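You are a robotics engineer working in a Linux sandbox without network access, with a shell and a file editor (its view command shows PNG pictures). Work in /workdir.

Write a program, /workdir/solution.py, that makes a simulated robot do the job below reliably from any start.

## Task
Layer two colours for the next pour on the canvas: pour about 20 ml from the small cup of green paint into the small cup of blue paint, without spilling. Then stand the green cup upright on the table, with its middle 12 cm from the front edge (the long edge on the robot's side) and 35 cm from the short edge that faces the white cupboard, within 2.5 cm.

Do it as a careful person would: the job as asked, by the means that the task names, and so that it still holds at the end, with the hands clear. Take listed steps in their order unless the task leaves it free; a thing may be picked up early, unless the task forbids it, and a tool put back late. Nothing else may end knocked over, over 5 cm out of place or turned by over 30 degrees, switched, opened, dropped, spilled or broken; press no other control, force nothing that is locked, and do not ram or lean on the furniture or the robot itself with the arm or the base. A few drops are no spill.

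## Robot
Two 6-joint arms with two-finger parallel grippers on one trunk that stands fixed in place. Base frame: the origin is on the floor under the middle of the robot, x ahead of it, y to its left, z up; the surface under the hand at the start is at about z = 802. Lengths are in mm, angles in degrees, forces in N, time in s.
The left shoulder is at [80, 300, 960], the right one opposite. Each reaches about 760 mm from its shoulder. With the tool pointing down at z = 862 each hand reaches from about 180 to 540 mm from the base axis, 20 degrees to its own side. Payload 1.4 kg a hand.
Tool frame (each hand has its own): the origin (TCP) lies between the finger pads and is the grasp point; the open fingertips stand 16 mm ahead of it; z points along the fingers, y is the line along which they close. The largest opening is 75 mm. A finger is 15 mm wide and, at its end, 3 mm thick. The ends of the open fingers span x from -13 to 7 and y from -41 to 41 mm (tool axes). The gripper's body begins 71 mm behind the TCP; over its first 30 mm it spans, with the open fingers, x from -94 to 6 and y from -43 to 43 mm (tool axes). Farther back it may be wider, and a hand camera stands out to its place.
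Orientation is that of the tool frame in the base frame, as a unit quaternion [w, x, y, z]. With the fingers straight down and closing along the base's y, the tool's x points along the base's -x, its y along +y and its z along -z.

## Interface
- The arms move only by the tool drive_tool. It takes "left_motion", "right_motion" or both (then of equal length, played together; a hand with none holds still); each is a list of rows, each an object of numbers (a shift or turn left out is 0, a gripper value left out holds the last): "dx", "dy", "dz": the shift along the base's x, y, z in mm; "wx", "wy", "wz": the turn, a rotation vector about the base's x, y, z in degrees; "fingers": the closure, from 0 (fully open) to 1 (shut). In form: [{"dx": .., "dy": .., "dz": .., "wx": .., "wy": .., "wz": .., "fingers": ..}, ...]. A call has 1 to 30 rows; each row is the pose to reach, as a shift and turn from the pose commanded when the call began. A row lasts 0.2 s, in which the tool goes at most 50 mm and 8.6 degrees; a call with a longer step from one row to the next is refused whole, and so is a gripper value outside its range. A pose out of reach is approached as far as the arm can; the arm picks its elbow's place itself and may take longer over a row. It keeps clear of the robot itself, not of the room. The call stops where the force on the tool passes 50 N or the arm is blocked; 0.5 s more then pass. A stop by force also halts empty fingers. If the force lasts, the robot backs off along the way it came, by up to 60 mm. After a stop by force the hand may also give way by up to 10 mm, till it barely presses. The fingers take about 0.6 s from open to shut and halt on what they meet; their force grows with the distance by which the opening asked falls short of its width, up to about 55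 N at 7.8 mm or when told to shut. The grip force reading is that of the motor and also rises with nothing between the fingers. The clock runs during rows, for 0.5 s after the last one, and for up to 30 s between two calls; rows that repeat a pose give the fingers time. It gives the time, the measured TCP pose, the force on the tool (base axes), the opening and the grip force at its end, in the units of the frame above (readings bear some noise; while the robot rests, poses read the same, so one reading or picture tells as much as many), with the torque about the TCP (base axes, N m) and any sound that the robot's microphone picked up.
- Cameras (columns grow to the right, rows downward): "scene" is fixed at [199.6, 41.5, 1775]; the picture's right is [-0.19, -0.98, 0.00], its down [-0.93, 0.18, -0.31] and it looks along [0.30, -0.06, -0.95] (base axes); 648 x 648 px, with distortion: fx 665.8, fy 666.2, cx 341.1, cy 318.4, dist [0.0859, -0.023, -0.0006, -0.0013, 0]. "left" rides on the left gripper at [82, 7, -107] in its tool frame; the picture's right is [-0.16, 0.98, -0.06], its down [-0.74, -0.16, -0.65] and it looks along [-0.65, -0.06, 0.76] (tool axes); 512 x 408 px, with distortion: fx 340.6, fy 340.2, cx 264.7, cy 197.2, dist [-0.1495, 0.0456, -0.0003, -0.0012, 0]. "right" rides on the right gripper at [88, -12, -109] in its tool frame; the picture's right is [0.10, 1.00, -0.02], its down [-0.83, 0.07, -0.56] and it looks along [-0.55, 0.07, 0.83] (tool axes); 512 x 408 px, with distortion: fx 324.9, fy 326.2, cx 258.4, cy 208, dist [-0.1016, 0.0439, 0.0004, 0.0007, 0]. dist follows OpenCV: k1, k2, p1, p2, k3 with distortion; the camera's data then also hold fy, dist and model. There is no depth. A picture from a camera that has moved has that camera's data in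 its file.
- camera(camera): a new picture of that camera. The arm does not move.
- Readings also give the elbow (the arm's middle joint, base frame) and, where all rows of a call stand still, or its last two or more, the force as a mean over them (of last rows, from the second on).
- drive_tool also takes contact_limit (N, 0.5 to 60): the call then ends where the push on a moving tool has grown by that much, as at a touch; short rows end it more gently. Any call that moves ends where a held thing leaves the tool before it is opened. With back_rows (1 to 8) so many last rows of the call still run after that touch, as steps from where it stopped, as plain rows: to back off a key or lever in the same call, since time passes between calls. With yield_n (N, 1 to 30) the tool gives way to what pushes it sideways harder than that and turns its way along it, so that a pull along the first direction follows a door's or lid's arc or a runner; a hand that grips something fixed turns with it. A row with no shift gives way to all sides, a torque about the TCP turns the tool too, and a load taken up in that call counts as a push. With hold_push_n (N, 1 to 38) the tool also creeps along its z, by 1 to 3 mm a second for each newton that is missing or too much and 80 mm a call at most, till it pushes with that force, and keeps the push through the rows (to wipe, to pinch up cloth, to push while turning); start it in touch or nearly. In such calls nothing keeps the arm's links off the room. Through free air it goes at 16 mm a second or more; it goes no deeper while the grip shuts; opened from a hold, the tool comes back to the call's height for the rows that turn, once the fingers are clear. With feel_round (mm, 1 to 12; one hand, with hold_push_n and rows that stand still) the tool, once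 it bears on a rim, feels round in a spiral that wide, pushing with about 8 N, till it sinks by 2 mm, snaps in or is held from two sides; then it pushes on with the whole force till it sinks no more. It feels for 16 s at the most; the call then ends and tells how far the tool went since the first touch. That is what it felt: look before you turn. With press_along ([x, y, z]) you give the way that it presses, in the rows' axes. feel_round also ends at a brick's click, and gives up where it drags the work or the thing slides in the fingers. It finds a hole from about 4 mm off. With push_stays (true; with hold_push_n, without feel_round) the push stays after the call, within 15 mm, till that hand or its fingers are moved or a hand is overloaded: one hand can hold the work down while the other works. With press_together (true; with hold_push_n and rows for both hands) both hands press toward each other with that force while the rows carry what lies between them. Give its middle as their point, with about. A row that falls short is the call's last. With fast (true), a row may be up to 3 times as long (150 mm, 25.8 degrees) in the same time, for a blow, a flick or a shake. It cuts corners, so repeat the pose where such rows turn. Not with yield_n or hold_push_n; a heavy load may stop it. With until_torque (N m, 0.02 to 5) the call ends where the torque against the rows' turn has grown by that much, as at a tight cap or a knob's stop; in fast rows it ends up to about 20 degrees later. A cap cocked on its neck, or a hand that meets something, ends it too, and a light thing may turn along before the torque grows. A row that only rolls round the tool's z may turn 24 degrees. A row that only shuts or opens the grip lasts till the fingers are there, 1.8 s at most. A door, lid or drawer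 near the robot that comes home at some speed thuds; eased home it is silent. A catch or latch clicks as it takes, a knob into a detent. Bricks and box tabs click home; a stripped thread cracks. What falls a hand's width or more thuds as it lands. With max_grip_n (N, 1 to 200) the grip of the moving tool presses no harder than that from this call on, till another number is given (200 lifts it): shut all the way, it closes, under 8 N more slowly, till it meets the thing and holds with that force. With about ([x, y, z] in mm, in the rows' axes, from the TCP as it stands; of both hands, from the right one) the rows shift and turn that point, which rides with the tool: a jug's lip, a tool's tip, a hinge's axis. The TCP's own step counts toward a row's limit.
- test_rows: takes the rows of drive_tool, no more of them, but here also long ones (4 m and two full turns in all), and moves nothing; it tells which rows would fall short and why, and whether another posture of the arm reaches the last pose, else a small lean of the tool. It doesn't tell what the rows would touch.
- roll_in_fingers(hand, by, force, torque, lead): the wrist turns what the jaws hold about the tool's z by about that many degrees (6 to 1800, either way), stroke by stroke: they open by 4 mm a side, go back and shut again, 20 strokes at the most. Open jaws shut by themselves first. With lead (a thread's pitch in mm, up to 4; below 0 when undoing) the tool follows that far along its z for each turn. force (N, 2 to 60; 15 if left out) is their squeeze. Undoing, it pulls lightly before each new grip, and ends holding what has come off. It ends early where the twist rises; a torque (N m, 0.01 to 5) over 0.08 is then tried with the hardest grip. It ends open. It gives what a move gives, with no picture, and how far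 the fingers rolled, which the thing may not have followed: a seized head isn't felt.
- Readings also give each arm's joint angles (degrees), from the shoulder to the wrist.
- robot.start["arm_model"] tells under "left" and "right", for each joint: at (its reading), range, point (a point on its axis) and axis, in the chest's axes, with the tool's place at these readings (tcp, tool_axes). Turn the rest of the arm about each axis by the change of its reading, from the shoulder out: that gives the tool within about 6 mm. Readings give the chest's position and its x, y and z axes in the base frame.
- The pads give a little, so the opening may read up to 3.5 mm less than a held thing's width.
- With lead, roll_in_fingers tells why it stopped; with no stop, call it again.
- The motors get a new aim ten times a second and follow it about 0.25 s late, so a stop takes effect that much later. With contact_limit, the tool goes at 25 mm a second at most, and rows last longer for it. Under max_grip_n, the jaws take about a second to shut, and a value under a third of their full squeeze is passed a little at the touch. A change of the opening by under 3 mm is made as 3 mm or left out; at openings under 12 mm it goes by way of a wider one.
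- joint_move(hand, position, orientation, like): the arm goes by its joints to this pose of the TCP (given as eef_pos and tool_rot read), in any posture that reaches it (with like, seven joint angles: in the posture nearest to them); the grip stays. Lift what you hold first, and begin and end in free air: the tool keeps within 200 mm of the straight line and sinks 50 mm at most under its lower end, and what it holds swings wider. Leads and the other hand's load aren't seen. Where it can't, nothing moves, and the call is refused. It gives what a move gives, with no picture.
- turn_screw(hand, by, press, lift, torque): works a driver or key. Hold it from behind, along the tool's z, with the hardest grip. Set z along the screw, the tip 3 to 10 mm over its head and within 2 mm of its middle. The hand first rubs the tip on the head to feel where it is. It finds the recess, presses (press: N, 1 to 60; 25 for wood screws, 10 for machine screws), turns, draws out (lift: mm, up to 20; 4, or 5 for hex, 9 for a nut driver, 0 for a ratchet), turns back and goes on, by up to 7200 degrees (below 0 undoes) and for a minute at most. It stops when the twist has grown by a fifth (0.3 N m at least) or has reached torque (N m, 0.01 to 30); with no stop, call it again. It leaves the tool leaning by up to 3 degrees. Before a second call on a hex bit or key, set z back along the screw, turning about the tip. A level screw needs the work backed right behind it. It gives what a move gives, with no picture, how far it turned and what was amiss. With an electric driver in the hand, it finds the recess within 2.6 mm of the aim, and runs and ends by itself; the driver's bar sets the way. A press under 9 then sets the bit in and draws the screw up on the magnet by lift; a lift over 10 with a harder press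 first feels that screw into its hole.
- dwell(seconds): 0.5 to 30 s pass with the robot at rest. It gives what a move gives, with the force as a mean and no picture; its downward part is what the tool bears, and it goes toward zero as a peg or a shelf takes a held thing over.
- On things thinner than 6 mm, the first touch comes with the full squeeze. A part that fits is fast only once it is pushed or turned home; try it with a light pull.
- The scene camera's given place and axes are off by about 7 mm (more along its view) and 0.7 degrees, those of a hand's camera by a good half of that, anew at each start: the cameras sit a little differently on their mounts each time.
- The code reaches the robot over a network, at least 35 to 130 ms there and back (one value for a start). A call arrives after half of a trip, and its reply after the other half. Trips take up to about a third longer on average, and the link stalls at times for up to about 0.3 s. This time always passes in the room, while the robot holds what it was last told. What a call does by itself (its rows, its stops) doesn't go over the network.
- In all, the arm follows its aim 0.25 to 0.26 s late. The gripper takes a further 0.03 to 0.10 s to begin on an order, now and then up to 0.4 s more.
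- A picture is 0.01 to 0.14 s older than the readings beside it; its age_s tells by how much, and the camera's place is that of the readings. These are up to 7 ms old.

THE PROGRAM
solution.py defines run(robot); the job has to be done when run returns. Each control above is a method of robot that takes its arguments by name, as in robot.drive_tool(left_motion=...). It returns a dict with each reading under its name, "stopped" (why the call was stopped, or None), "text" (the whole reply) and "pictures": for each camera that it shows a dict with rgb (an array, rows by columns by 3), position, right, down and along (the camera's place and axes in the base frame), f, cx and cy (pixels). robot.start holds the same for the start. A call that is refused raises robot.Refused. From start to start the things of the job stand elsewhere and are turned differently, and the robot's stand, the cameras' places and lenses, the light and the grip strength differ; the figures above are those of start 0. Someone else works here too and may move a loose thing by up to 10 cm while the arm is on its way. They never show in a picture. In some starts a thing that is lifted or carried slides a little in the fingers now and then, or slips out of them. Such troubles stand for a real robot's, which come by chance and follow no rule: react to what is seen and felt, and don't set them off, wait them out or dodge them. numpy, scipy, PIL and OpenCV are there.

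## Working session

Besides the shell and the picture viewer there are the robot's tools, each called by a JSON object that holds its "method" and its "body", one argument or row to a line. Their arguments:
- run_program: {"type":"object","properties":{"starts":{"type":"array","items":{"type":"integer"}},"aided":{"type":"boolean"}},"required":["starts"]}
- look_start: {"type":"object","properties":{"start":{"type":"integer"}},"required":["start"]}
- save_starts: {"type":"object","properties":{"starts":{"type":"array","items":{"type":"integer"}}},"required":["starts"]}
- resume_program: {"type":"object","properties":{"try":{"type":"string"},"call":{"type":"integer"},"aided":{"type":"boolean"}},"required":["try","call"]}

Start 0 reads:
t: 0.0
left_eef_pos: [397.7, 297.5, 886.3]
left_tool_rot: [0.003, 0.004, 1.0, -0.003]
left_ft_force: [0.0, 0.6, 0.7]
left_torque: [-0.03, -0.02, -0.02]
left_finger_gap: 75.1
left_gripper_force: 0.1
left_joint angles: [0.3, 26.4, 0.0, 93.3, 59.8, 89.6, -0.2]
left_elbow: [198.1, 299.0, 1196.0]
right_eef_pos: [397.3, -300.7, 884.2]
right_tool_rot: [0.001, 0.0, 1.0, 0.003]
right_ft_force: [-0.2, -0.1, 0.5]
right_torque: [0.01, -0.01, -0.05]
right_finger_gap: 75.1
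right_gripper_force: 0.1
right_joint angles: [-0.2, 26.7, 0.0, 93.4, 59.7, 89.7, -0.3]
right_elbow: [199.1, -300.9, 1195.9]
chest position: [0.1, 0.0, 960.0]
chest axes: [[1.0, 0.0, 0.0], [0.0, 1.0, 0.0], [0.0, 0.0, 1.0]]
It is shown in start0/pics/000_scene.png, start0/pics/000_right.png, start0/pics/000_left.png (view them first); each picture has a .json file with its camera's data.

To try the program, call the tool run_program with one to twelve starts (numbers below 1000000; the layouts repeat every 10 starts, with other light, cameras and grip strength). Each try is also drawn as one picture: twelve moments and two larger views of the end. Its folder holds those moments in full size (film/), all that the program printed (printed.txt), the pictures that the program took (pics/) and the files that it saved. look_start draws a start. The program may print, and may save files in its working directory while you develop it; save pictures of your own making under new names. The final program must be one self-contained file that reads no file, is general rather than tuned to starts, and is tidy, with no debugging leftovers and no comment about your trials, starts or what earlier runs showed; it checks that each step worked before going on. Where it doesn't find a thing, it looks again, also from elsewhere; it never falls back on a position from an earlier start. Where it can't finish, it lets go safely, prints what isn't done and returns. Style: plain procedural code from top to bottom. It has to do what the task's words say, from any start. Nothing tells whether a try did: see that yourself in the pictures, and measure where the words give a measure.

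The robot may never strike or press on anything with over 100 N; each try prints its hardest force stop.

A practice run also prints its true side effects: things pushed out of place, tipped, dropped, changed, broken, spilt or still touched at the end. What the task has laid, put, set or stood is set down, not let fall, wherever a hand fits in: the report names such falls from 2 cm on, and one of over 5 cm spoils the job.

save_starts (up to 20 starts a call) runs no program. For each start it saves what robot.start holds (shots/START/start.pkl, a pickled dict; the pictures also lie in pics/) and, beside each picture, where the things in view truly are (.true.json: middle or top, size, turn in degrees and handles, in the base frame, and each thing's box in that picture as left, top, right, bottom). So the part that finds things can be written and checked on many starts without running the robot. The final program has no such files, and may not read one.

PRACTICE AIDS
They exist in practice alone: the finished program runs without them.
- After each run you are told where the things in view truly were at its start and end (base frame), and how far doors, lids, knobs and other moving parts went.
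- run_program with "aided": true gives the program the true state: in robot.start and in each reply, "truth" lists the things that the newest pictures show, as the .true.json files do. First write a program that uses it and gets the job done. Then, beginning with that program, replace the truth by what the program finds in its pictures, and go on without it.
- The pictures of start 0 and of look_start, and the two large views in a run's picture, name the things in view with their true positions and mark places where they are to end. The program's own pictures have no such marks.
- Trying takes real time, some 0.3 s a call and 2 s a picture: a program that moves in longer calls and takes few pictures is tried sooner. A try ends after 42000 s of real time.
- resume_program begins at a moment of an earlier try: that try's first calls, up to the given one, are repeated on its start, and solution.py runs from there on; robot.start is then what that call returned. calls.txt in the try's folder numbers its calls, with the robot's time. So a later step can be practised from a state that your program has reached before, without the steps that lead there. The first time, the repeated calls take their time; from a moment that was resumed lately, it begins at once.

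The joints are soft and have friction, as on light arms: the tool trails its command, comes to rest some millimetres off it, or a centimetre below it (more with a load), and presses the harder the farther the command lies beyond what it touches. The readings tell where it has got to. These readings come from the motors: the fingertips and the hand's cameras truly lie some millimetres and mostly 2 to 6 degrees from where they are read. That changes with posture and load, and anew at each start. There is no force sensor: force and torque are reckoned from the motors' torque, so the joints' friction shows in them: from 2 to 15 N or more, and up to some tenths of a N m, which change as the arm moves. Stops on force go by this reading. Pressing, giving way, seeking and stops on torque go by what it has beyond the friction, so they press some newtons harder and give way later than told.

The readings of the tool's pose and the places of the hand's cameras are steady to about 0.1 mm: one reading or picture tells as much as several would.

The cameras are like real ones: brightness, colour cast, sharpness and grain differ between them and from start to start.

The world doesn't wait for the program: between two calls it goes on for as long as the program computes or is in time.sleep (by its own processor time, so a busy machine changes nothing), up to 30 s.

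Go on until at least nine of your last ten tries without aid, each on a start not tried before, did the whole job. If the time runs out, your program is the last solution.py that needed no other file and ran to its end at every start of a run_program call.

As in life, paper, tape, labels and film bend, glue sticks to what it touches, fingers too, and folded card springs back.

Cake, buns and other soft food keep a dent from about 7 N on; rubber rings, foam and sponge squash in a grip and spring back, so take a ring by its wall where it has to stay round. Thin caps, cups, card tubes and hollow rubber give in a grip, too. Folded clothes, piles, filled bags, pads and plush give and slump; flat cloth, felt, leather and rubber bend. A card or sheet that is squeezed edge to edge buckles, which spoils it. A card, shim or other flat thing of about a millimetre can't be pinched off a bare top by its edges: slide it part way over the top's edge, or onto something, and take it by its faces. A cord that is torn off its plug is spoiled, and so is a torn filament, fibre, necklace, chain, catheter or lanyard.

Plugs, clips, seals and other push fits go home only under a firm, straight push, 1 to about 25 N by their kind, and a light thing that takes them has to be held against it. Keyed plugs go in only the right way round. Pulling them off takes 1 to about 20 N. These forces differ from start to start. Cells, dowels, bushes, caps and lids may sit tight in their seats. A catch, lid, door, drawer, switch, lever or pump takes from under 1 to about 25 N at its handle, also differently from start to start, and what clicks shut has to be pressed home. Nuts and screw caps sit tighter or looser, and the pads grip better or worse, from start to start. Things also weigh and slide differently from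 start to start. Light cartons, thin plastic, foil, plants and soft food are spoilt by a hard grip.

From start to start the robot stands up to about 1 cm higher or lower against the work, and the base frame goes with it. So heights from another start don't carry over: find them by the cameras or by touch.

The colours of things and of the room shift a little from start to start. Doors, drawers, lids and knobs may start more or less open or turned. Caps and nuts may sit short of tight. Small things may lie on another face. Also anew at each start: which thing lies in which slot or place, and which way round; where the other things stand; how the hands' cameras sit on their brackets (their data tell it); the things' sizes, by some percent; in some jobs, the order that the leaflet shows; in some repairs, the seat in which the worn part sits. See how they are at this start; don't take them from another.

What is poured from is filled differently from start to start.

```bash
cd /workdir; ls -laR . | head -50; cat start0/pics/*.json
```

```text
.:
total 16
drwxr-xr-x  4 agent agent 4096 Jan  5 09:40 .
drwxr-xr-x 22 root  root  4096 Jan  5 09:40 ..
drwxr-xr-x  2 agent agent 4096 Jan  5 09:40 pics
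drwxr-xr-x  3 agent agent 4096 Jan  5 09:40 start0

./pics:
total 8
drwxr-xr-x 2 agent agent 4096 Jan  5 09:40 .
drwxr-xr-x 4 agent agent 4096 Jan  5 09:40 ..

./start0:
total 12
drwxr-xr-x 3 agent agent 4096 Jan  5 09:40 .
drwxr-xr-x 4 agent agent 4096 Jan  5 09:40 ..
drwxr-xr-x 2 agent agent 4096 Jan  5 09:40 pics

./start0/pics:
total 1048
drwxr-xr-x 2 agent agent   4096 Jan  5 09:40 .
drwxr-xr-x 3 agent agent   4096 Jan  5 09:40 ..
-rw-r--r-- 1 agent agent    275 Jan  1  1970 000_left.json
-rw-r--r-- 1 agent agent 248791 Jan  1  1970 000_left.png
-rw-r--r-- 1 agent agent    272 Jan  1  1970 000_right.json
-rw-r--r-- 1 agent agent 296710 Jan  1  1970 000_right.png
-rw-r--r-- 1 agent agent    275 Jan  1  1970 000_scene.json
-rw-r--r-- 1 agent agent 501539 Jan  1  1970 000_scene.png
{"position": [313.4, 305.6, 993.1], "right": [0.1697, 0.9839, 0.0571], "down": [0.7353, -0.165, 0.6573], "along": [0.6561, -0.0696, -0.7515], "f": 340.6, "cx": 264.7, "cy": 197.2, "fy": 340.2, "dist": [-0.1495, 0.0456, -0.0003, -0.0012, 0], "model": "radial", "age_s": 0.034}{"position": [309.5, -312.7, 992.7], "right": [-0.0988, 0.9947, 0.0285], "down": [0.827, 0.0662, 0.5582], "along": [0.5533, 0.0787, -0.8292], "f": 324.9, "cx": 258.4, "cy": 208.0, "fy": 326.2, "dist": [-0.1016, 0.0439, 0.0004, 0.0007, 0], "model": "radial", "age_s": 0.03}{"position": [199.6, 41.5, 1775.0], "right": [-0.1866, -0.9824, 0.0], "down": [-0.9344, 0.1775, -0.3089], "along": [0.3035, -0.0576, -0.9511], "f": 665.8, "cx": 341.1, "cy": 318.4, "fy": 666.2, "dist": [0.0859, -0.023, -0.0006, -0.0013, 0], "model": "radial", "age_s": 0.031}
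```

View /workdir/start0/pics/000_scene.png

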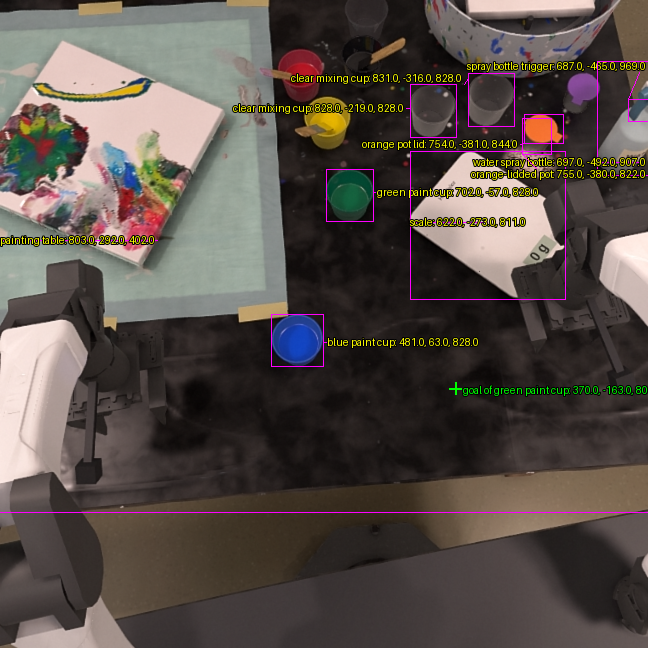

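View /workdir/start0/pics/000_left.png

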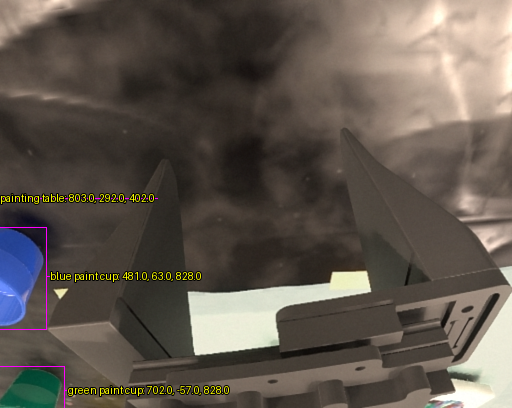

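View /workdir/start0/pics/000_right.png

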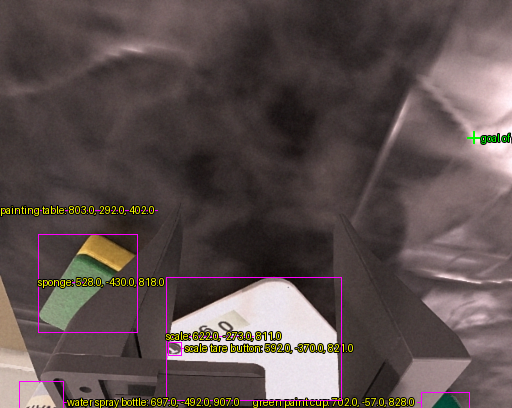

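{"method": "save_starts", "body": {
  "starts": [0,1,2,3,4,5,6,7,8,9,10,11,12,13,14,15,16,17,18,19]
}}

```text
shots/0: start.pkl, pics/000_scene.true.json, pics/000_right.true.json, pics/000_left.true.json
shots/1: start.pkl, pics/000_scene.true.json, pics/000_right.true.json, pics/000_left.true.json
shots/2: start.pkl, pics/000_scene.true.json, pics/000_right.true.json, pics/000_left.true.json
shots/3: start.pkl, pics/000_scene.true.json, pics/000_right.true.json, pics/000_left.true.json
shots/4: start.pkl, pics/000_scene.true.json, pics/000_right.true.json, pics/000_left.true.json
shots/5: start.pkl, pics/000_scene.true.json, pics/000_right.true.json, pics/000_left.true.json
shots/6: start.pkl, pics/000_scene.true.json, pics/000_right.true.json, pics/000_left.true.json
shots/7: start.pkl, pics/000_scene.true.json, pics/000_right.true.json, pics/000_left.true.json
shots/8: start.pkl, pics/000_scene.true.json, pics/000_right.true.json, pics/000_left.true.json
shots/9: start.pkl, pics/000_scene.true.json, pics/000_right.true.json, pics/000_left.true.json
shots/10: start.pkl, pics/000_scene.true.json, pics/000_right.true.json, pics/000_left.true.json
shots/11: start.pkl, pics/000_scene.true.json, pics/000_right.true.json, pics/000_left.true.json
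shots/12: start.pkl, pics/000_scene.true.json, pics/000_right.true.json, pics/000_left.true.json
shots/13: start.pkl, pics/000_scene.true.json, pics/000_right.true.json, pics/000_left.true.json
shots/14: start.pkl, pics/000_scene.true.json, pics/000_right.true.json, pics/000_left.true.json
shots/15: start.pkl, pics/000_scene.true.json, pics/000_right.true.json, pics/000_left.true.json
shots/16: start.pkl, pics/000_scene.true.json, pics/000_right.true.json, pics/000_left.true.json
shots/17: start.pkl, pics/000_scene.true.json, pics/000_right.true.json, pics/000_left.true.json
shots/18: start.pkl, pics/000_scene.true.json, pics/000_right.true.json, pics/000_left.true.json
shots/19: start.pkl, pics/000_scene.true.json, pics/000_right.true.json, pics/000_left.true.json
```

```bash
cd /workdir; ls shots/0 shots/0/pics; cat shots/0/pics/000_scene.true.json; echo; python3 -c "
import pickle
d=pickle.load(open('shots/0/start.pkl','rb'))
for k,v in d.items():
    if k!='pictures': print(k,':',v)
for k,v in d['pictures'].items(): print(k,{a:(b if a!='rgb' else b.shape) for a,b in v.items()})
"; nproc; python3 -c "import cv2,scipy,numpy,sys;print(cv2.__version__,scipy.__version__,numpy.__version__,sys.version)"; pip list 2>/dev/null
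```

```text
shots/0:
pics
start.pkl

shots/0/pics:
000_left.json
000_left.png
000_left.true.json
000_right.json
000_right.png
000_right.true.json
000_scene.json
000_scene.png
000_scene.true.json
{"time_s": 0.0, "things": [{"name": "green paint cup", "centre": [702.0, -57.0, 828.0], "size": [70.0, 70.0, 52.0], "yaw": -149.0, "tilt": 0, "foot_top_z": [802.0, 854.0], "box": [326, 169, 373, 221]}, {"name": "blue paint cup", "centre": [481.0, 63.0, 828.0], "size": [70.0, 70.0, 52.0], "yaw": -93.0, "tilt": 0, "foot_top_z": [802.0, 854.0], "box": [271, 314, 323, 366]}, {"name": "painting table", "centre": [803.0, 292.0, 402.0], "size": [1700.0, 1000.0, 800.0], "yaw": -96.0, "tilt": 0, "foot_top_z": [2.0, 802.0], "box": [-7, -30, 687, 512]}, {"name": "sponge", "centre": [528.0, -430.0, 818.0], "corners": [[582.0, -430.0, 805.0], [508.0, -380.0, 805.0], [474.0, -430.0, 819.0], [548.0, -480.0, 831.0]], "top_z": 834.0}, {"name": "scale tare button", "centre": [592.0, -370.0, 821.0], "handles": [[592.0, -370.0, 822.0]], "moves": "slides", "axis": [0.0, 0.0, -1.0], "now": -0.0, "shut_open": [0.0, 2.0]}, {"name": "scale", "centre": [622.0, -273.0, 811.0], "size": [170.0, 220.0, 18.0], "yaw": -49.0, "tilt": 0, "foot_top_z": [802.0, 820.0], "box": [410, 151, 565, 299]}, {"name": "spray bottle trigger", "centre": [687.0, -465.0, 969.0], "handles": [[684.0, -458.0, 964.0]], "moves": "turns", "axis": [-0.94, -0.35, 0.0], "pivot": [688.0, -469.0, 992.0], "now": -0.0, "shut_open": [0.0, 20.0], "box": [628, 99, 651, 121]}, {"name": "water spray bottle", "centre": [697.0, -492.0, 907.0], "size": [92.0, 62.0, 210.0], "yaw": -69.0, "tilt": 0, "foot_top_z": [802.0, 1012.0], "box": [597, 61, 685, 175]}, {"name": "orange pot lid", "centre": [754.0, -381.0, 844.0], "handles": [[733.0, -401.0, 844.0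]], "moves": "turns", "axis": [-0.69, 0.73, 0.0], "pivot": [775.0, -361.0, 843.0], "now": -0.0, "shut_open": [0.0, 130.0], "box": [524, 114, 563, 143]}, {"name": "orange-lidded pot", "centre": [755.0, -380.0, 822.0], "size": [48.0, 47.0, 40.0], "yaw": -47.0, "tilt": 0, "foot_top_z": [802.0, 842.0], "box": [522, 118, 551, 154]}, {"name": "clear mixing cup", "centre": [831.0, -316.0, 828.0], "size": [70.0, 70.0, 52.0], "yaw": -99.0, "tilt": 0, "foot_top_z": [802.0, 854.0], "box": [468, 73, 514, 126]}, {"name": "clear mixing cup", "centre": [828.0, -219.0, 828.0], "size": [70.0, 70.0, 52.0], "yaw": -98.0, "tilt": 0, "foot_top_z": [802.0, 854.0], "box": [410, 84, 456, 137]}]}
stopped : None
text : t: 0.0
left_eef_pos: [397.7, 297.5, 886.3]
left_tool_rot: [0.003, 0.004, 1.0, -0.003]
left_ft_force: [0.0, 0.6, 0.7]
left_torque: [-0.03, -0.02, -0.02]
left_finger_gap: 75.1
left_gripper_force: 0.1
left_joint angles: [0.3, 26.4, 0.0, 93.3, 59.8, 89.6, -0.2]
left_elbow: [198.1, 299.0, 1196.0]
right_eef_pos: [397.3, -300.7, 884.2]
right_tool_rot: [0.001, 0.0, 1.0, 0.003]
right_ft_force: [-0.2, -0.1, 0.5]
right_torque: [0.01, -0.01, -0.05]
right_finger_gap: 75.1
right_gripper_force: 0.1
right_joint angles: [-0.2, 26.7, 0.0, 93.4, 59.7, 89.7, -0.3]
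right_elbow: [199.1, -300.9, 1195.9]
chest position: [0.1, 0.0, 960.0]
chest axes: [[1.0, 0.0, 0.0], [0.0, 1.0, 0.0], [0.0, 0.0, 1.0]]
t : 0.0
left_eef_pos : [397.7, 297.5, 886.3]
left_tool_rot : [0.003, 0.004, 1.0, -0.003]
left_ft_force : [0.0, 0.6, 0.7]
left_torque : [-0.03, -0.02, -0.02]
left_finger_gap : 75.1
left_gripper_force : 0.1
left_joint angles : [0.3, 26.4, 0.0, 93.3, 59.8, 89.6, -0.2]
left_elbow : [198.1, 299.0, 1196.0]
right_eef_pos : [397.3, -300.7, 884.2]
right_tool_rot : [0.001, 0.0, 1.0, 0.003]
right_ft_force : [-0.2, -0.1, 0.5]
right_torque : [0.01, -0.01, -0.05]
right_finger_gap : 75.1
right_gripper_force : 0.1
right_joint angles : [-0.2, 26.7, 0.0, 93.4, 59.7, 89.7, -0.3]
right_elbow : [199.1, -300.9, 1195.9]
chest position : [0.1, 0.0, 960.0]
chest axes : [[1.0, 0.0, 0.0], [0.0, 1.0, 0.0], [0.0, 0.0, 1.0]]
arm_model : {'left': {'at': [0.3, 26.43, 0.0, 93.35, 59.8, 89.65, -0.22], 'range': [[-148.0, 173.0], [-88.0, 118.0], [0.0, 0.0], [2.0, 175.0], [-88.0, 88.0], [2.0, 178.0], [-118.0, 118.0]], 'point': [[60.0, 300.0, -40.9], [80.0, 299.9, 0.0], [80.0, 299.9, 0.0], [197.5, 299.3, 236.4], [440.0, 298.0, 166.8], [480.0, 297.8, 93.1], [440.8, 297.8, 57.5]], 'axis': [[0.0, 0.0, -1.0], [0.0052, 1.0, 0.0], [0.0, 0.0, 0.0], [0.0052, 1.0, 0.0], [0.0052, 1.0, 0.0], [1.0, -0.0052, 0.0074], [-0.0073, 0.0062, 1.0]], 'slides': [False, False, False, False, False, False, False], 'tcp': [397.7, 297.4, -73.8], 'tool_axes': [[-0.9999, 0.0092, -0.0074], [0.0092, 0.9999, -0.0061], [0.0073, -0.0062, -1.0]]}, 'right': {'at': [-0.23, 26.73, 0.0, 93.4, 59.74, 89.68, -0.26], 'range': [[-148.0, 173.0], [-88.0, 118.0], [0.0, 0.0], [2.0, 175.0], [-88.0, 88.0], [2.0, 178.0], [-118.0, 118.0]], 'point': [[60.0, -300.0, -40.9], [80.0, -300.1, 0.0], [80.0, -300.1, 0.0], [198.7, -300.5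, 235.8], [440.8, -301.5, 164.7], [480.4, -301.7, 90.8], [441.0, -301.3, 55.4]], 'axis': [[0.0, 0.0, 1.0], [0.004, 1.0, 0.0], [0.0, 0.0, 0.0], [0.004, 1.0, 0.0], [0.004, 1.0, 0.0], [-1.0, 0.004, -0.0024], [0.0025, 0.0056, -1.0]], 'slides': [False, False, False, False, False, False, False], 'tcp': [397.4, -300.6, -75.7], 'tool_axes': [[-1.0, -0.0005, -0.0025], [-0.0005, 1.0, 0.0056], [0.0025, 0.0056, -1.0]]}}
scene {'position': array([ 199.6,   41.5, 1775. ]), 'right': array([-0.1866, -0.9824,  0.    ]), 'down': array([-0.9344,  0.1775, -0.3089]), 'along': array([ 0.3035, -0.0576, -0.9511]), 'f': 665.8, 'cx': 341.1, 'cy': 318.4, 'fy': 666.2, 'dist': array([ 0.0859, -0.023 , -0.0006, -0.0013,  0.    ]), 'model': 'radial', 'age_s': 0.031, 'rgb': (648, 648, 3)}
right {'position': array([ 309.5, -312.7,  992.7]), 'right': array([-0.0988,  0.9947,  0.0285]), 'down': array([0.827 , 0.0662, 0.5582]), 'along': array([ 0.5533,  0.0787, -0.8292]), 'f': 324.9, 'cx': 258.4, 'cy': 208.0, 'fy': 326.2, 'dist': array([-0.1016,  0.0439,  0.0004,  0.0007,  0.    ]), 'model': 'radial', 'age_s': 0.03, 'rgb': (408, 512, 3)}
left {'position': array([313.4, 305.6, 993.1]), 'right': array([0.1697, 0.9839, 0.0571]), 'down': array([ 0.7353, -0.165 ,  0.6573]), 'along': array([ 0.6561, -0.0696, -0.7515]), 'f': 340.6, 'cx': 264.7, 'cy': 197.2, 'fy': 340.2, 'dist': array([-0.1495,  0.0456, -0.0003, -0.0012,  0.    ]), 'model': 'radial', 'age_s': 0.034, 'rgb': (408, 512, 3)}
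2
4.12.0 1.16.1 2.3.5 3.13.15 (main, Aug  5 2026, 12:25:43) [GCC 15.3.0]
```

```bash
cd /workdir; mkdir -p dev v; cat > dev/mont.py <<'E'
import pickle,cv2,numpy as np,sys
def load(s): return pickle.load(open(f'/workdir/shots/{s}/start.pkl','rb'))
def grid(ims,n):
    h=max(i.shape[0] for i in ims);w=max(i.shape[1] for i in ims)
    ims=[np.pad(i,((0,h-i.shape[0]),(0,w-i.shape[1]),(0,0))) for i in ims]
    while len(ims)%n: ims.append(np.zeros_like(ims[0]))
    return np.vstack([np.hstack(ims[i:i+n]) for i in range(0,len(ims),n)])
def save(p,im): cv2.imwrite(p,np.ascontiguousarray(im[:,:,::-1]))
if __name__=='__main__':
    for k,ss in enumerate([range(0,6),range(6,12)]):
        ims=[]
        for s in ss:
            im=load(s)['pictures']['scene']['rgb'].copy()
            cv2.putText(im,str(s),(10,640),0,1,(255,255,0),2);ims.append(im)
        save(f'v/m{k}.png',grid(ims,3))
E
python3 dev/mont.py
```

```text
(no output)
```

View /workdir/v/m0.png

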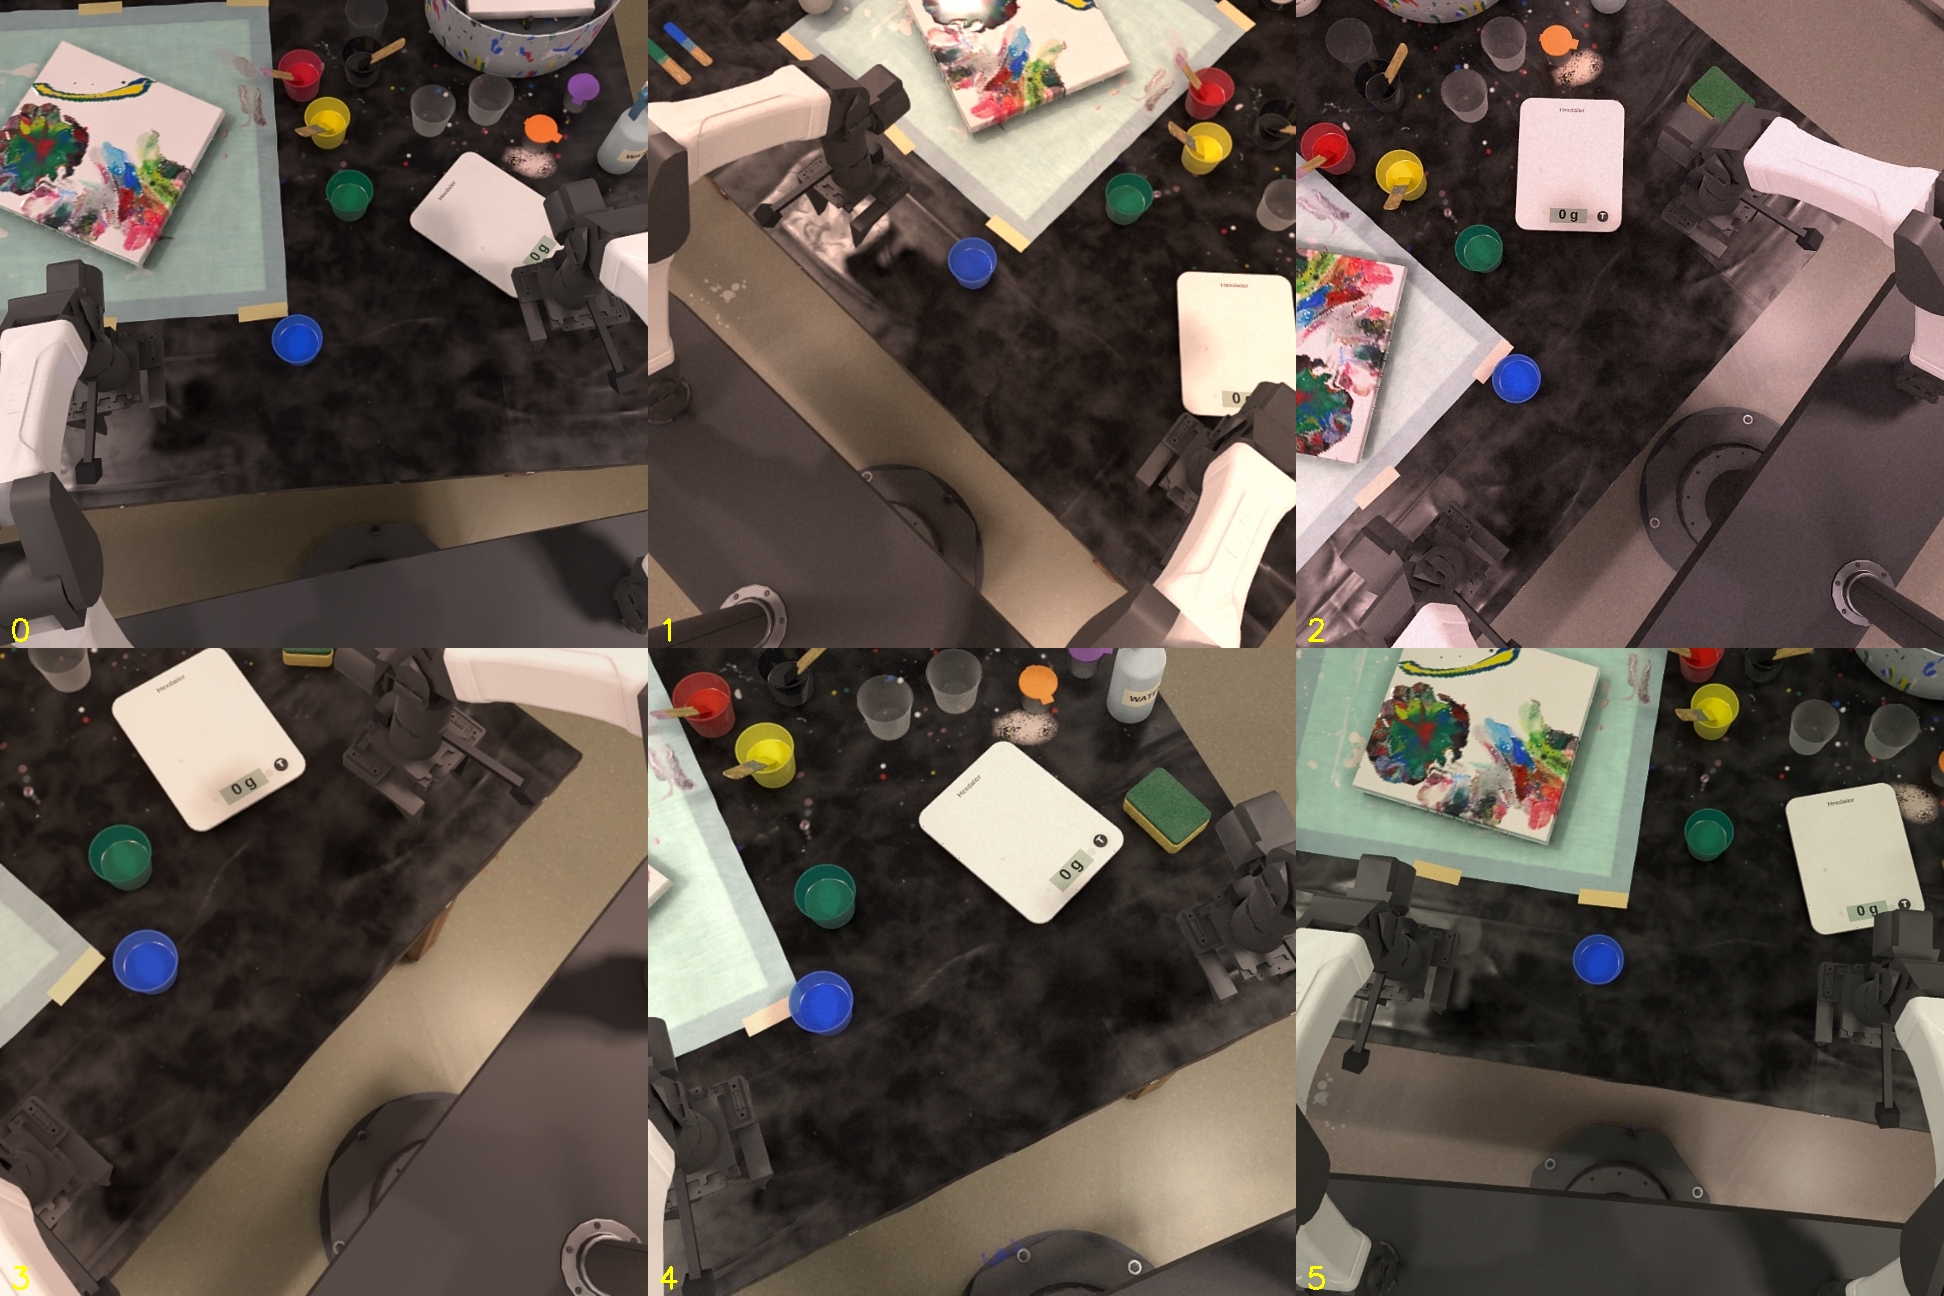

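View /workdir/v/m1.png

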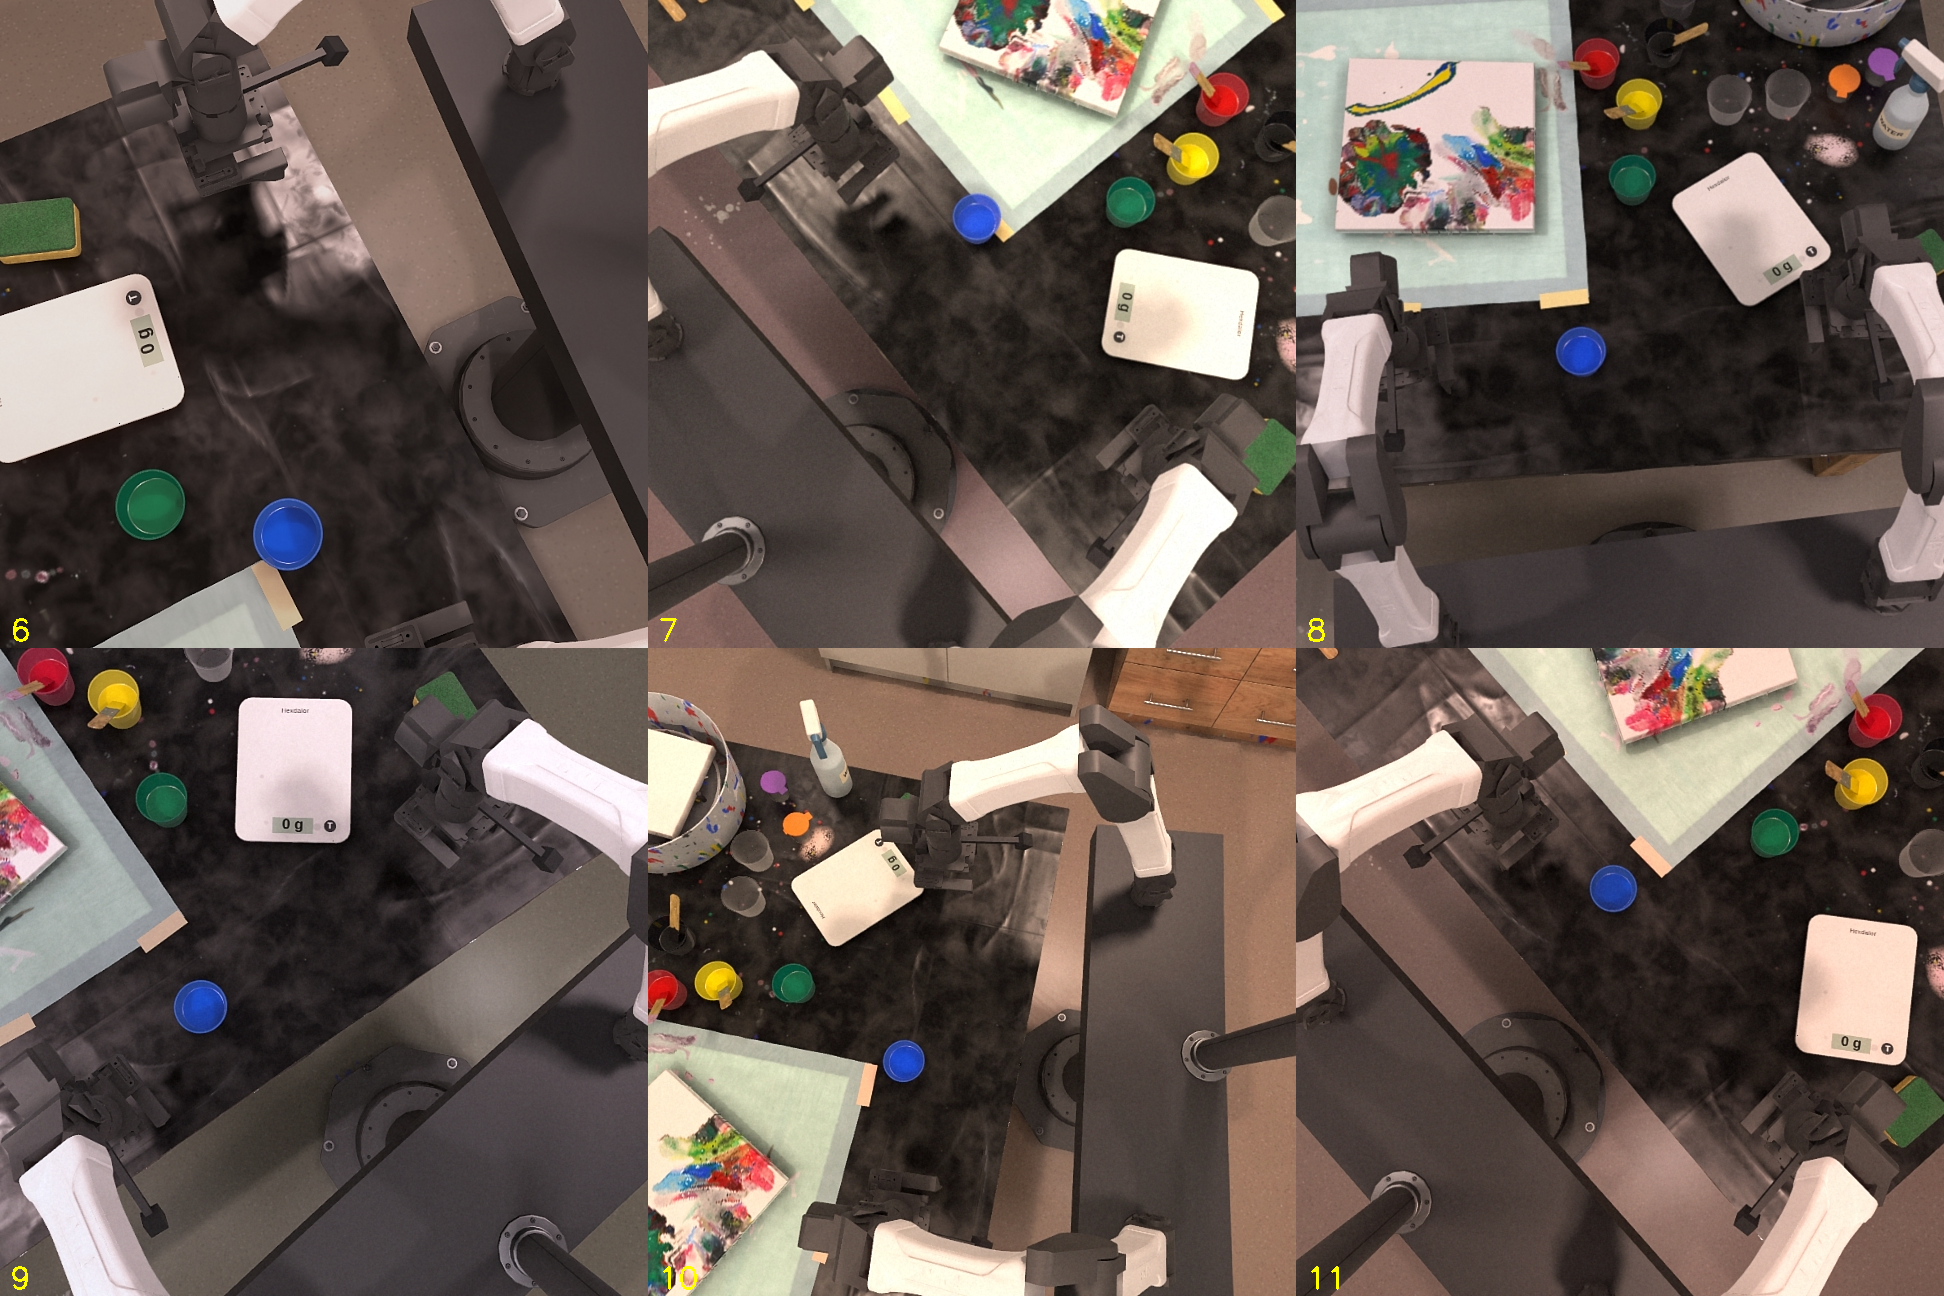

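```bash
cd /workdir; cat > dev/tab.py <<'E'
import json,pickle,numpy as np,sys
def truth(s):
    T={}
    for c in ['scene','left','right']:
        for t in json.load(open(f'/workdir/shots/{s}/pics/000_{c}.true.json'))['things']: T.setdefault(t['name'],t)
    return T
def goal(t):
    a=np.radians(t['yaw']);u=np.array([np.cos(a),np.sin(a)]);v=np.array([-u[1],u[0]])
    c=np.array(t['centre'][:2]);corner=c+u*t['size'][0]/2-v*t['size'][1]/2
    return corner,corner-350*u+120*v
if __name__=='__main__':
  for s in range(20):
    T=truth(s);d=pickle.load(open(f'shots/{s}/start.pkl','rb'));p=d['pictures']['scene']
    g,b,t,sc=T['green paint cup'],T['blue paint cup'],T['painting table'],T['scale']
    print(s,'G',g['centre'],g['size'],'B',b['centre'],b['size'],'T',t['yaw'],t['size'],t['foot_top_z'][1],np.round(goal(t)).tolist(),'S',sc['centre'][:2],sc['yaw'],'cam',p['position'],p['f'],p['rgb'].shape)
E
python3 dev/tab.py; python3 - <<'E'
import pickle,numpy as np
from scipy.spatial.transform import Rotation as R
for s in range(20):
    d=pickle.load(open(f'/workdir/shots/{s}/start.pkl','rb'))
    o=[]
    for h in ['left','right']:
        p=d['pictures'][h];q=d[h+'_tool_rot'];M=R.from_quat(q[1:]+q[:1]).as_matrix()
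        o.append((d[h+'_eef_pos'],np.round(M.T@(p['position']-d[h+'_eef_pos'])).tolist(),np.round(M.T@p['along'],2).tolist(),p['f']))
    print(s,o,d['chest position'])
E
```

```text
0 G [702.0, -57.0, 828.0] [70.0, 70.0, 52.0] B [481.0, 63.0, 828.0] [70.0, 70.0, 52.0] T -96.0 [1700.0, 1000.0, 800.0] 802.0 [[217.0, -501.0], [373.0, -166.0]] S [622.0, -273.0] -49.0 cam [ 199.6   41.5 1775. ] 665.8 (648, 648, 3)
1 G [742.0, 23.0, 826.0] [70.0, 70.0, 52.0] B [498.0, 130.0, 826.0] [70.0, 70.0, 52.0] T -92.0 [1700.0, 1000.0, 800.0] 799.0 [[296.0, -496.0], [428.0, -150.0]] S [673.0, -243.0] -51.0 cam [ 228.6 -154.7 1745.5] 643.8 (648, 648, 3)
2 G [702.0, -64.0, 823.0] [70.0, 70.0, 52.0] B [532.0, 59.0, 823.0] [70.0, 70.0, 52.0] T -95.0 [1700.0, 1000.0, 800.0] 797.0 [[264.0, -552.0], [414.0, -214.0]] S [680.0, -265.0] -145.0 cam [ 390.7   12.6 1806.6] 645.1 (648, 648, 3)
3 G [644.0, -19.0, 824.0] [70.0, 70.0, 52.0] B [531.0, 59.0, 824.0] [70.0, 70.0, 52.0] T -92.0 [1700.0, 1000.0, 800.0] 798.0 [[311.0, -511.0], [443.0, -165.0]] S [684.0, -214.0] -107.0 cam [ 228.4  133.6 1739.4] 820.4 (648, 648, 3)
4 G [696.0, 99.0, 826.0] [70.0, 70.0, 52.0] B [568.0, 147.0, 826.0] [70.0, 70.0, 52.0] T -86.0 [1700.0, 1000.0, 800.0] 800.0 [[370.0, -450.0], [465.0, -92.0]] S [703.0, -158.0] -65.0 cam [ 247.    71.9 1763.5] 827.9 (648, 648, 3)
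5 G [694.0, -96.0, 831.0] [70.0, 70.0, 52.0] B [488.0, 51.0, 831.0] [70.0, 70.0, 52.0] T -94.0 [1700.0, 1000.0, 800.0] 805.0 [[282.0, -565.0], [426.0, -224.0]] S [684.0, -320.0] -75.0 cam [ 293.9  -12.9 1789.4] 673.3 (648, 648, 3)
6 G [647.0, 39.0, 832.0] [70.0, 70.0, 52.0] B [521.0, 118.0, 832.0] [70.0, 70.0, 52.0] T -84.0 [1700.0, 1000.0, 800.0] 805.0 [[356.0, -496.0], [438.0, -135.0]] S [688.0, -146.0] -91.0 cam [ 497.1  166.8 1778.4] 857.2 (648, 648, 3)
7 G [713.0, -13.0, 822.0] [70.0, 70.0, 52.0] B [523.0, 127.0, 822.0] [70.0, 70.0, 52.0] T -93.0 [1700.0, 1000.0, 800.0] 796.0 [[248.0, -509.0], [386.0, -165.0]] S [655.0, -189.0] -144.0 cam [ 303.2 -114.2 1789.3] 647.8 (648, 648, 3)
8 G [714.0, -39.0, 823.0] [70.0, 70.0, 52.0] B [441.0, 71.0, 823.0] [70.0, 70.0, 52.0] T -93.0 [1700.0, 1000.0, 800.0] 797.0 [[240.0, -536.0], [378.0, -192.0]] S [620.0, -216.0] -64.0 cam [  99.2   40.9 2113.8] 883.2 (648, 648, 3)
9 G [745.0, -25.0, 835.0] [70.0, 70.0, 52.0] B [480.0, 125.0, 835.0] [70.0, 70.0, 52.0] T -97.0 [1700.0, 1000.0, 800.0] 809.0 [[264.0, -501.0], [426.0, -168.0]] S [664.0, -204.0] -132.0 cam [ 333.5   47.1 1800.5] 682.4 (648, 648, 3)
10 G [702.0, -57.0, 828.0] [70.0, 70.0, 52.0] B [481.0, 63.0, 828.0] [70.0, 70.0, 52.0] T -96.0 [1700.0, 1000.0, 800.0] 802.0 [[217.0, -501.0], [373.0, -166.0]] S [622.0, -273.0] -49.0 cam [ 351.8  144.6 1797.1] 531.4 (648, 648, 3)
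11 G [742.0, 23.0, 826.0] [70.0, 70.0, 52.0] B [498.0, 130.0, 826.0] [70.0, 70.0, 52.0] T -92.0 [1700.0, 1000.0, 800.0] 799.0 [[296.0, -496.0], [428.0, -150.0]] S [673.0, -243.0] -51.0 cam [ 376.1  -18.5 1795.3] 610.3 (648, 648, 3)
12 G [702.0, -64.0, 823.0] [70.0, 70.0, 52.0] B [532.0, 59.0, 823.0] [70.0, 70.0, 52.0] T -95.0 [1700.0, 1000.0, 800.0] 797.0 [[264.0, -552.0], [414.0, -214.0]] S [680.0, -265.0] -145.0 cam [ 371.8   87.8 1799. ] 611.1 (648, 648, 3)
13 G [644.0, -19.0, 824.0] [70.0, 70.0, 52.0] B [531.0, 59.0, 824.0] [70.0, 70.0, 52.0] T -92.0 [1700.0, 1000.0, 800.0] 798.0 [[311.0, -511.0], [443.0, -165.0]] S [684.0, -214.0] -107.0 cam [ 234.8  159.4 1738.4] 789.1 (648, 648, 3)
14 G [696.0, 99.0, 826.0] [70.0, 70.0, 52.0] B [568.0, 147.0, 826.0] [70.0, 70.0, 52.0] T -86.0 [1700.0, 1000.0, 800.0] 800.0 [[370.0, -450.0], [465.0, -92.0]] S [703.0, -158.0] -65.0 cam [ 420.5 -293.3 1741.3] 815.9 (648, 648, 3)
15 G [694.0, -96.0, 831.0] [70.0, 70.0, 52.0] B [488.0, 51.0, 831.0] [70.0, 70.0, 52.0] T -94.0 [1700.0, 1000.0, 800.0] 805.0 [[282.0, -565.0], [426.0, -224.0]] S [684.0, -320.0] -75.0 cam [ 182.2 -135.7 1744.7] 676.3 (648, 648, 3)
16 G [647.0, 39.0, 832.0] [70.0, 70.0, 52.0] B [521.0, 118.0, 832.0] [70.0, 70.0, 52.0] T -84.0 [1700.0, 1000.0, 800.0] 805.0 [[356.0, -496.0], [438.0, -135.0]] S [688.0, -146.0] -91.0 cam [ 269.9  167.3 1763.6] 701.5 (648, 648, 3)
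17 G [713.0, -13.0, 822.0] [70.0, 70.0, 52.0] B [523.0, 127.0, 822.0] [70.0, 70.0, 52.0] T -93.0 [1700.0, 1000.0, 800.0] 796.0 [[248.0, -509.0], [386.0, -165.0]] S [655.0, -189.0] -144.0 cam [ 300.  -164.2 1779.3] 660.5 (648, 648, 3)
18 G [714.0, -39.0, 823.0] [70.0, 70.0, 52.0] B [441.0, 71.0, 823.0] [70.0, 70.0, 52.0] T -93.0 [1700.0, 1000.0, 800.0] 797.0 [[240.0, -536.0], [378.0, -192.0]] S [620.0, -216.0] -64.0 cam [ 282.4  -40.5 1800.1] 586.7 (648, 648, 3)
19 G [745.0, -25.0, 835.0] [70.0, 70.0, 52.0] B [480.0, 125.0, 835.0] [70.0, 70.0, 52.0] T -97.0 [1700.0, 1000.0, 800.0] 809.0 [[264.0, -501.0], [426.0, -168.0]] S [664.0, -204.0] -132.0 cam [ 534.3  116.4 1808.5] 657.0 (648, 648, 3)
0 [([397.7, 297.5, 886.3], [84.0, 7.0, -107.0], [-0.65, -0.06, 0.76], 340.6), ([397.3, -300.7, 884.2], [88.0, -11.0, -109.0], [-0.55, 0.07, 0.83], 324.9)] [0.1, 0.0, 960.0]
1 [([398.0, 302.9, 885.5], [86.0, 9.0, -105.0], [-0.6, -0.11, 0.79], 379.5), ([399.3, -299.7, 884.2], [88.0, -9.0, -106.0], [-0.64, -0.0, 0.77], 329.1)] [0.0, -0.0, 960.1]
2 [([397.4, 297.0, 885.8], [84.0, 4.0, -106.0], [-0.61, 0.0, 0.79], 332.0), ([397.5, -302.6, 884.4], [82.0, -11.0, -105.0], [-0.65, 0.09, 0.75], 342.4)] [0.1, -0.1, 960.0]
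3 [([394.8, 297.5, 888.6], [86.0, 9.0, -104.0], [-0.62, -0.11, 0.78], 399.3), ([395.7, -300.0, 884.4], [82.0, -10.0, -106.0], [-0.54, 0.12, 0.83], 373.9)] [0.1, -0.2, 960.0]
4 [([396.9, 300.3, 885.1], [90.0, 2.0, -110.0], [-0.58, -0.12, 0.81], 382.5), ([393.8, -303.6, 884.2], [83.0, -12.0, -103.0], [-0.66, 0.12, 0.75], 376.9)] [-0.1, 0.1, 960.0]
5 [([398.1, 297.5, 885.0], [81.0, 8.0, -104.0], [-0.62, -0.09, 0.78], 341.8), ([395.2, -302.5, 884.4], [80.0, -10.0, -106.0], [-0.57, -0.0, 0.82], 384.2)] [-0.0, 0.1, 960.0]
6 [([395.1, 299.6, 889.1], [84.0, 5.0, -106.0], [-0.66, -0.02, 0.75], 394.8), ([397.2, -303.6, 884.1], [83.0, -11.0, -107.0], [-0.67, 0.09, 0.74], 381.5)] [0.1, 0.0, 959.8]
7 [([392.7, 300.2, 887.6], [82.0, 2.0, -103.0], [-0.64, -0.07, 0.77], 339.9), ([398.1, -299.5, 884.1], [77.0, -11.0, -104.0], [-0.61, 0.1, 0.79], 338.0)] [0.2, 0.2, 960.1]
8 [([397.6, 300.8, 885.6], [83.0, 4.0, -106.0], [-0.57, -0.03, 0.82], 383.6), ([393.4, -300.6, 884.5], [83.0, -2.0, -106.0], [-0.57, 0.06, 0.82], 350.4)] [-0.0, 0.1, 960.0]
9 [([397.0, 297.3, 885.7], [81.0, 13.0, -108.0], [-0.57, -0.02, 0.82], 395.0), ([398.9, -299.8, 884.4], [82.0, -4.0, -104.0], [-0.64, -0.0, 0.77], 340.4)] [-0.0, 0.0, 960.0]
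10 [([397.5, 299.4, 884.9], [86.0, 7.0, -106.0], [-0.61, -0.03, 0.79], 342.0), ([397.3, -298.4, 884.1], [80.0, -9.0, -107.0], [-0.55, 0.0, 0.83], 367.9)] [-0.2, -0.0, 959.9]
11 [([397.3, 299.6, 884.8], [86.0, 4.0, -104.0], [-0.67, -0.13, 0.73], 394.3), ([399.1, -299.4, 884.3], [82.0, -5.0, -106.0], [-0.53, 0.11, 0.84], 310.0)] [-0.1, -0.1, 960.0]
12 [([397.0, 297.2, 885.2], [82.0, 7.0, -105.0], [-0.61, -0.11, 0.78], 354.7), ([397.7, -302.6, 884.3], [79.0, -12.0, -107.0], [-0.55, 0.04, 0.83], 369.3)] [0.2, 0.1, 959.9]
13 [([393.8, 298.2, 887.7], [86.0, 13.0, -105.0], [-0.56, 0.01, 0.83], 355.1), ([395.5, -302.6, 884.3], [82.0, -5.0, -106.0], [-0.61, 0.02, 0.79], 328.4)] [0.0, 0.1, 960.0]
14 [([397.2, 300.3, 884.8], [82.0, 12.0, -108.0], [-0.58, -0.13, 0.81], 368.0), ([393.5, -303.8, 884.4], [81.0, -7.0, -105.0], [-0.64, 0.05, 0.76], 352.0)] [-0.1, 0.2, 960.0]
15 [([398.0, 299.4, 884.8], [81.0, 10.0, -107.0], [-0.65, -0.0, 0.76], 337.1), ([395.2, -302.7, 884.3], [77.0, -11.0, -103.0], [-0.58, 0.13, 0.8], 350.4)] [-0.0, 0.0, 960.1]
16 [([393.7, 300.3, 889.4], [88.0, 11.0, -108.0], [-0.65, -0.13, 0.75], 321.2), ([397.3, -303.4, 884.3], [83.0, -3.0, -109.0], [-0.53, 0.12, 0.84], 347.3)] [0.0, 0.1, 960.2]
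17 [([393.6, 298.0, 891.2], [88.0, 14.0, -108.0], [-0.56, -0.12, 0.82], 387.5), ([398.0, -299.3, 884.1], [82.0, -11.0, -104.0], [-0.67, 0.11, 0.74], 383.6)] [0.2, 0.2, 960.2]
18 [([397.5, 299.6, 885.5], [85.0, 7.0, -106.0], [-0.63, -0.12, 0.77], 402.9), ([393.5, -300.1, 884.2], [85.0, -1.0, -102.0], [-0.59, -0.01, 0.81], 393.5)] [0.1, 0.1, 960.0]
19 [([396.7, 300.7, 885.5], [85.0, 7.0, -107.0], [-0.64, -0.04, 0.76], 354.9), ([398.4, -302.0, 884.3], [85.0, -11.0, -105.0], [-0.56, 0.02, 0.83], 337.7)] [0.1, -0.1, 960.0]
```

```bash
cd /workdir; cat > dev/crop.py <<'E'
import sys;sys.path.insert(0,'dev')
from mont import *;from tab import *
ims=[]
for s in [0,1,2,3,4,5,6,7,8,9,13,16]:
    im=load(s)['pictures']['scene']['rgb']
    T={t['name']:t for t in json.load(open(f'shots/{s}/pics/000_scene.true.json'))['things']}
    for n in ['green paint cup','blue paint cup']:
        b=T[n]['box'];cx,cy=(b[0]+b[2])/2,(b[1]+b[3])/2
        c=cv2.getRectSubPix(im,(84,84),(cx,cy));c=cv2.resize(c,None,fx=3,fy=3,interpolation=cv2.INTER_CUBIC)
        cv2.putText(c,str(s),(3,20),0,.7,(255,255,0),1);ims.append(c)
save('v/c.png',grid(ims,6))
E
python3 dev/crop.py
```

```text
(no output)
```

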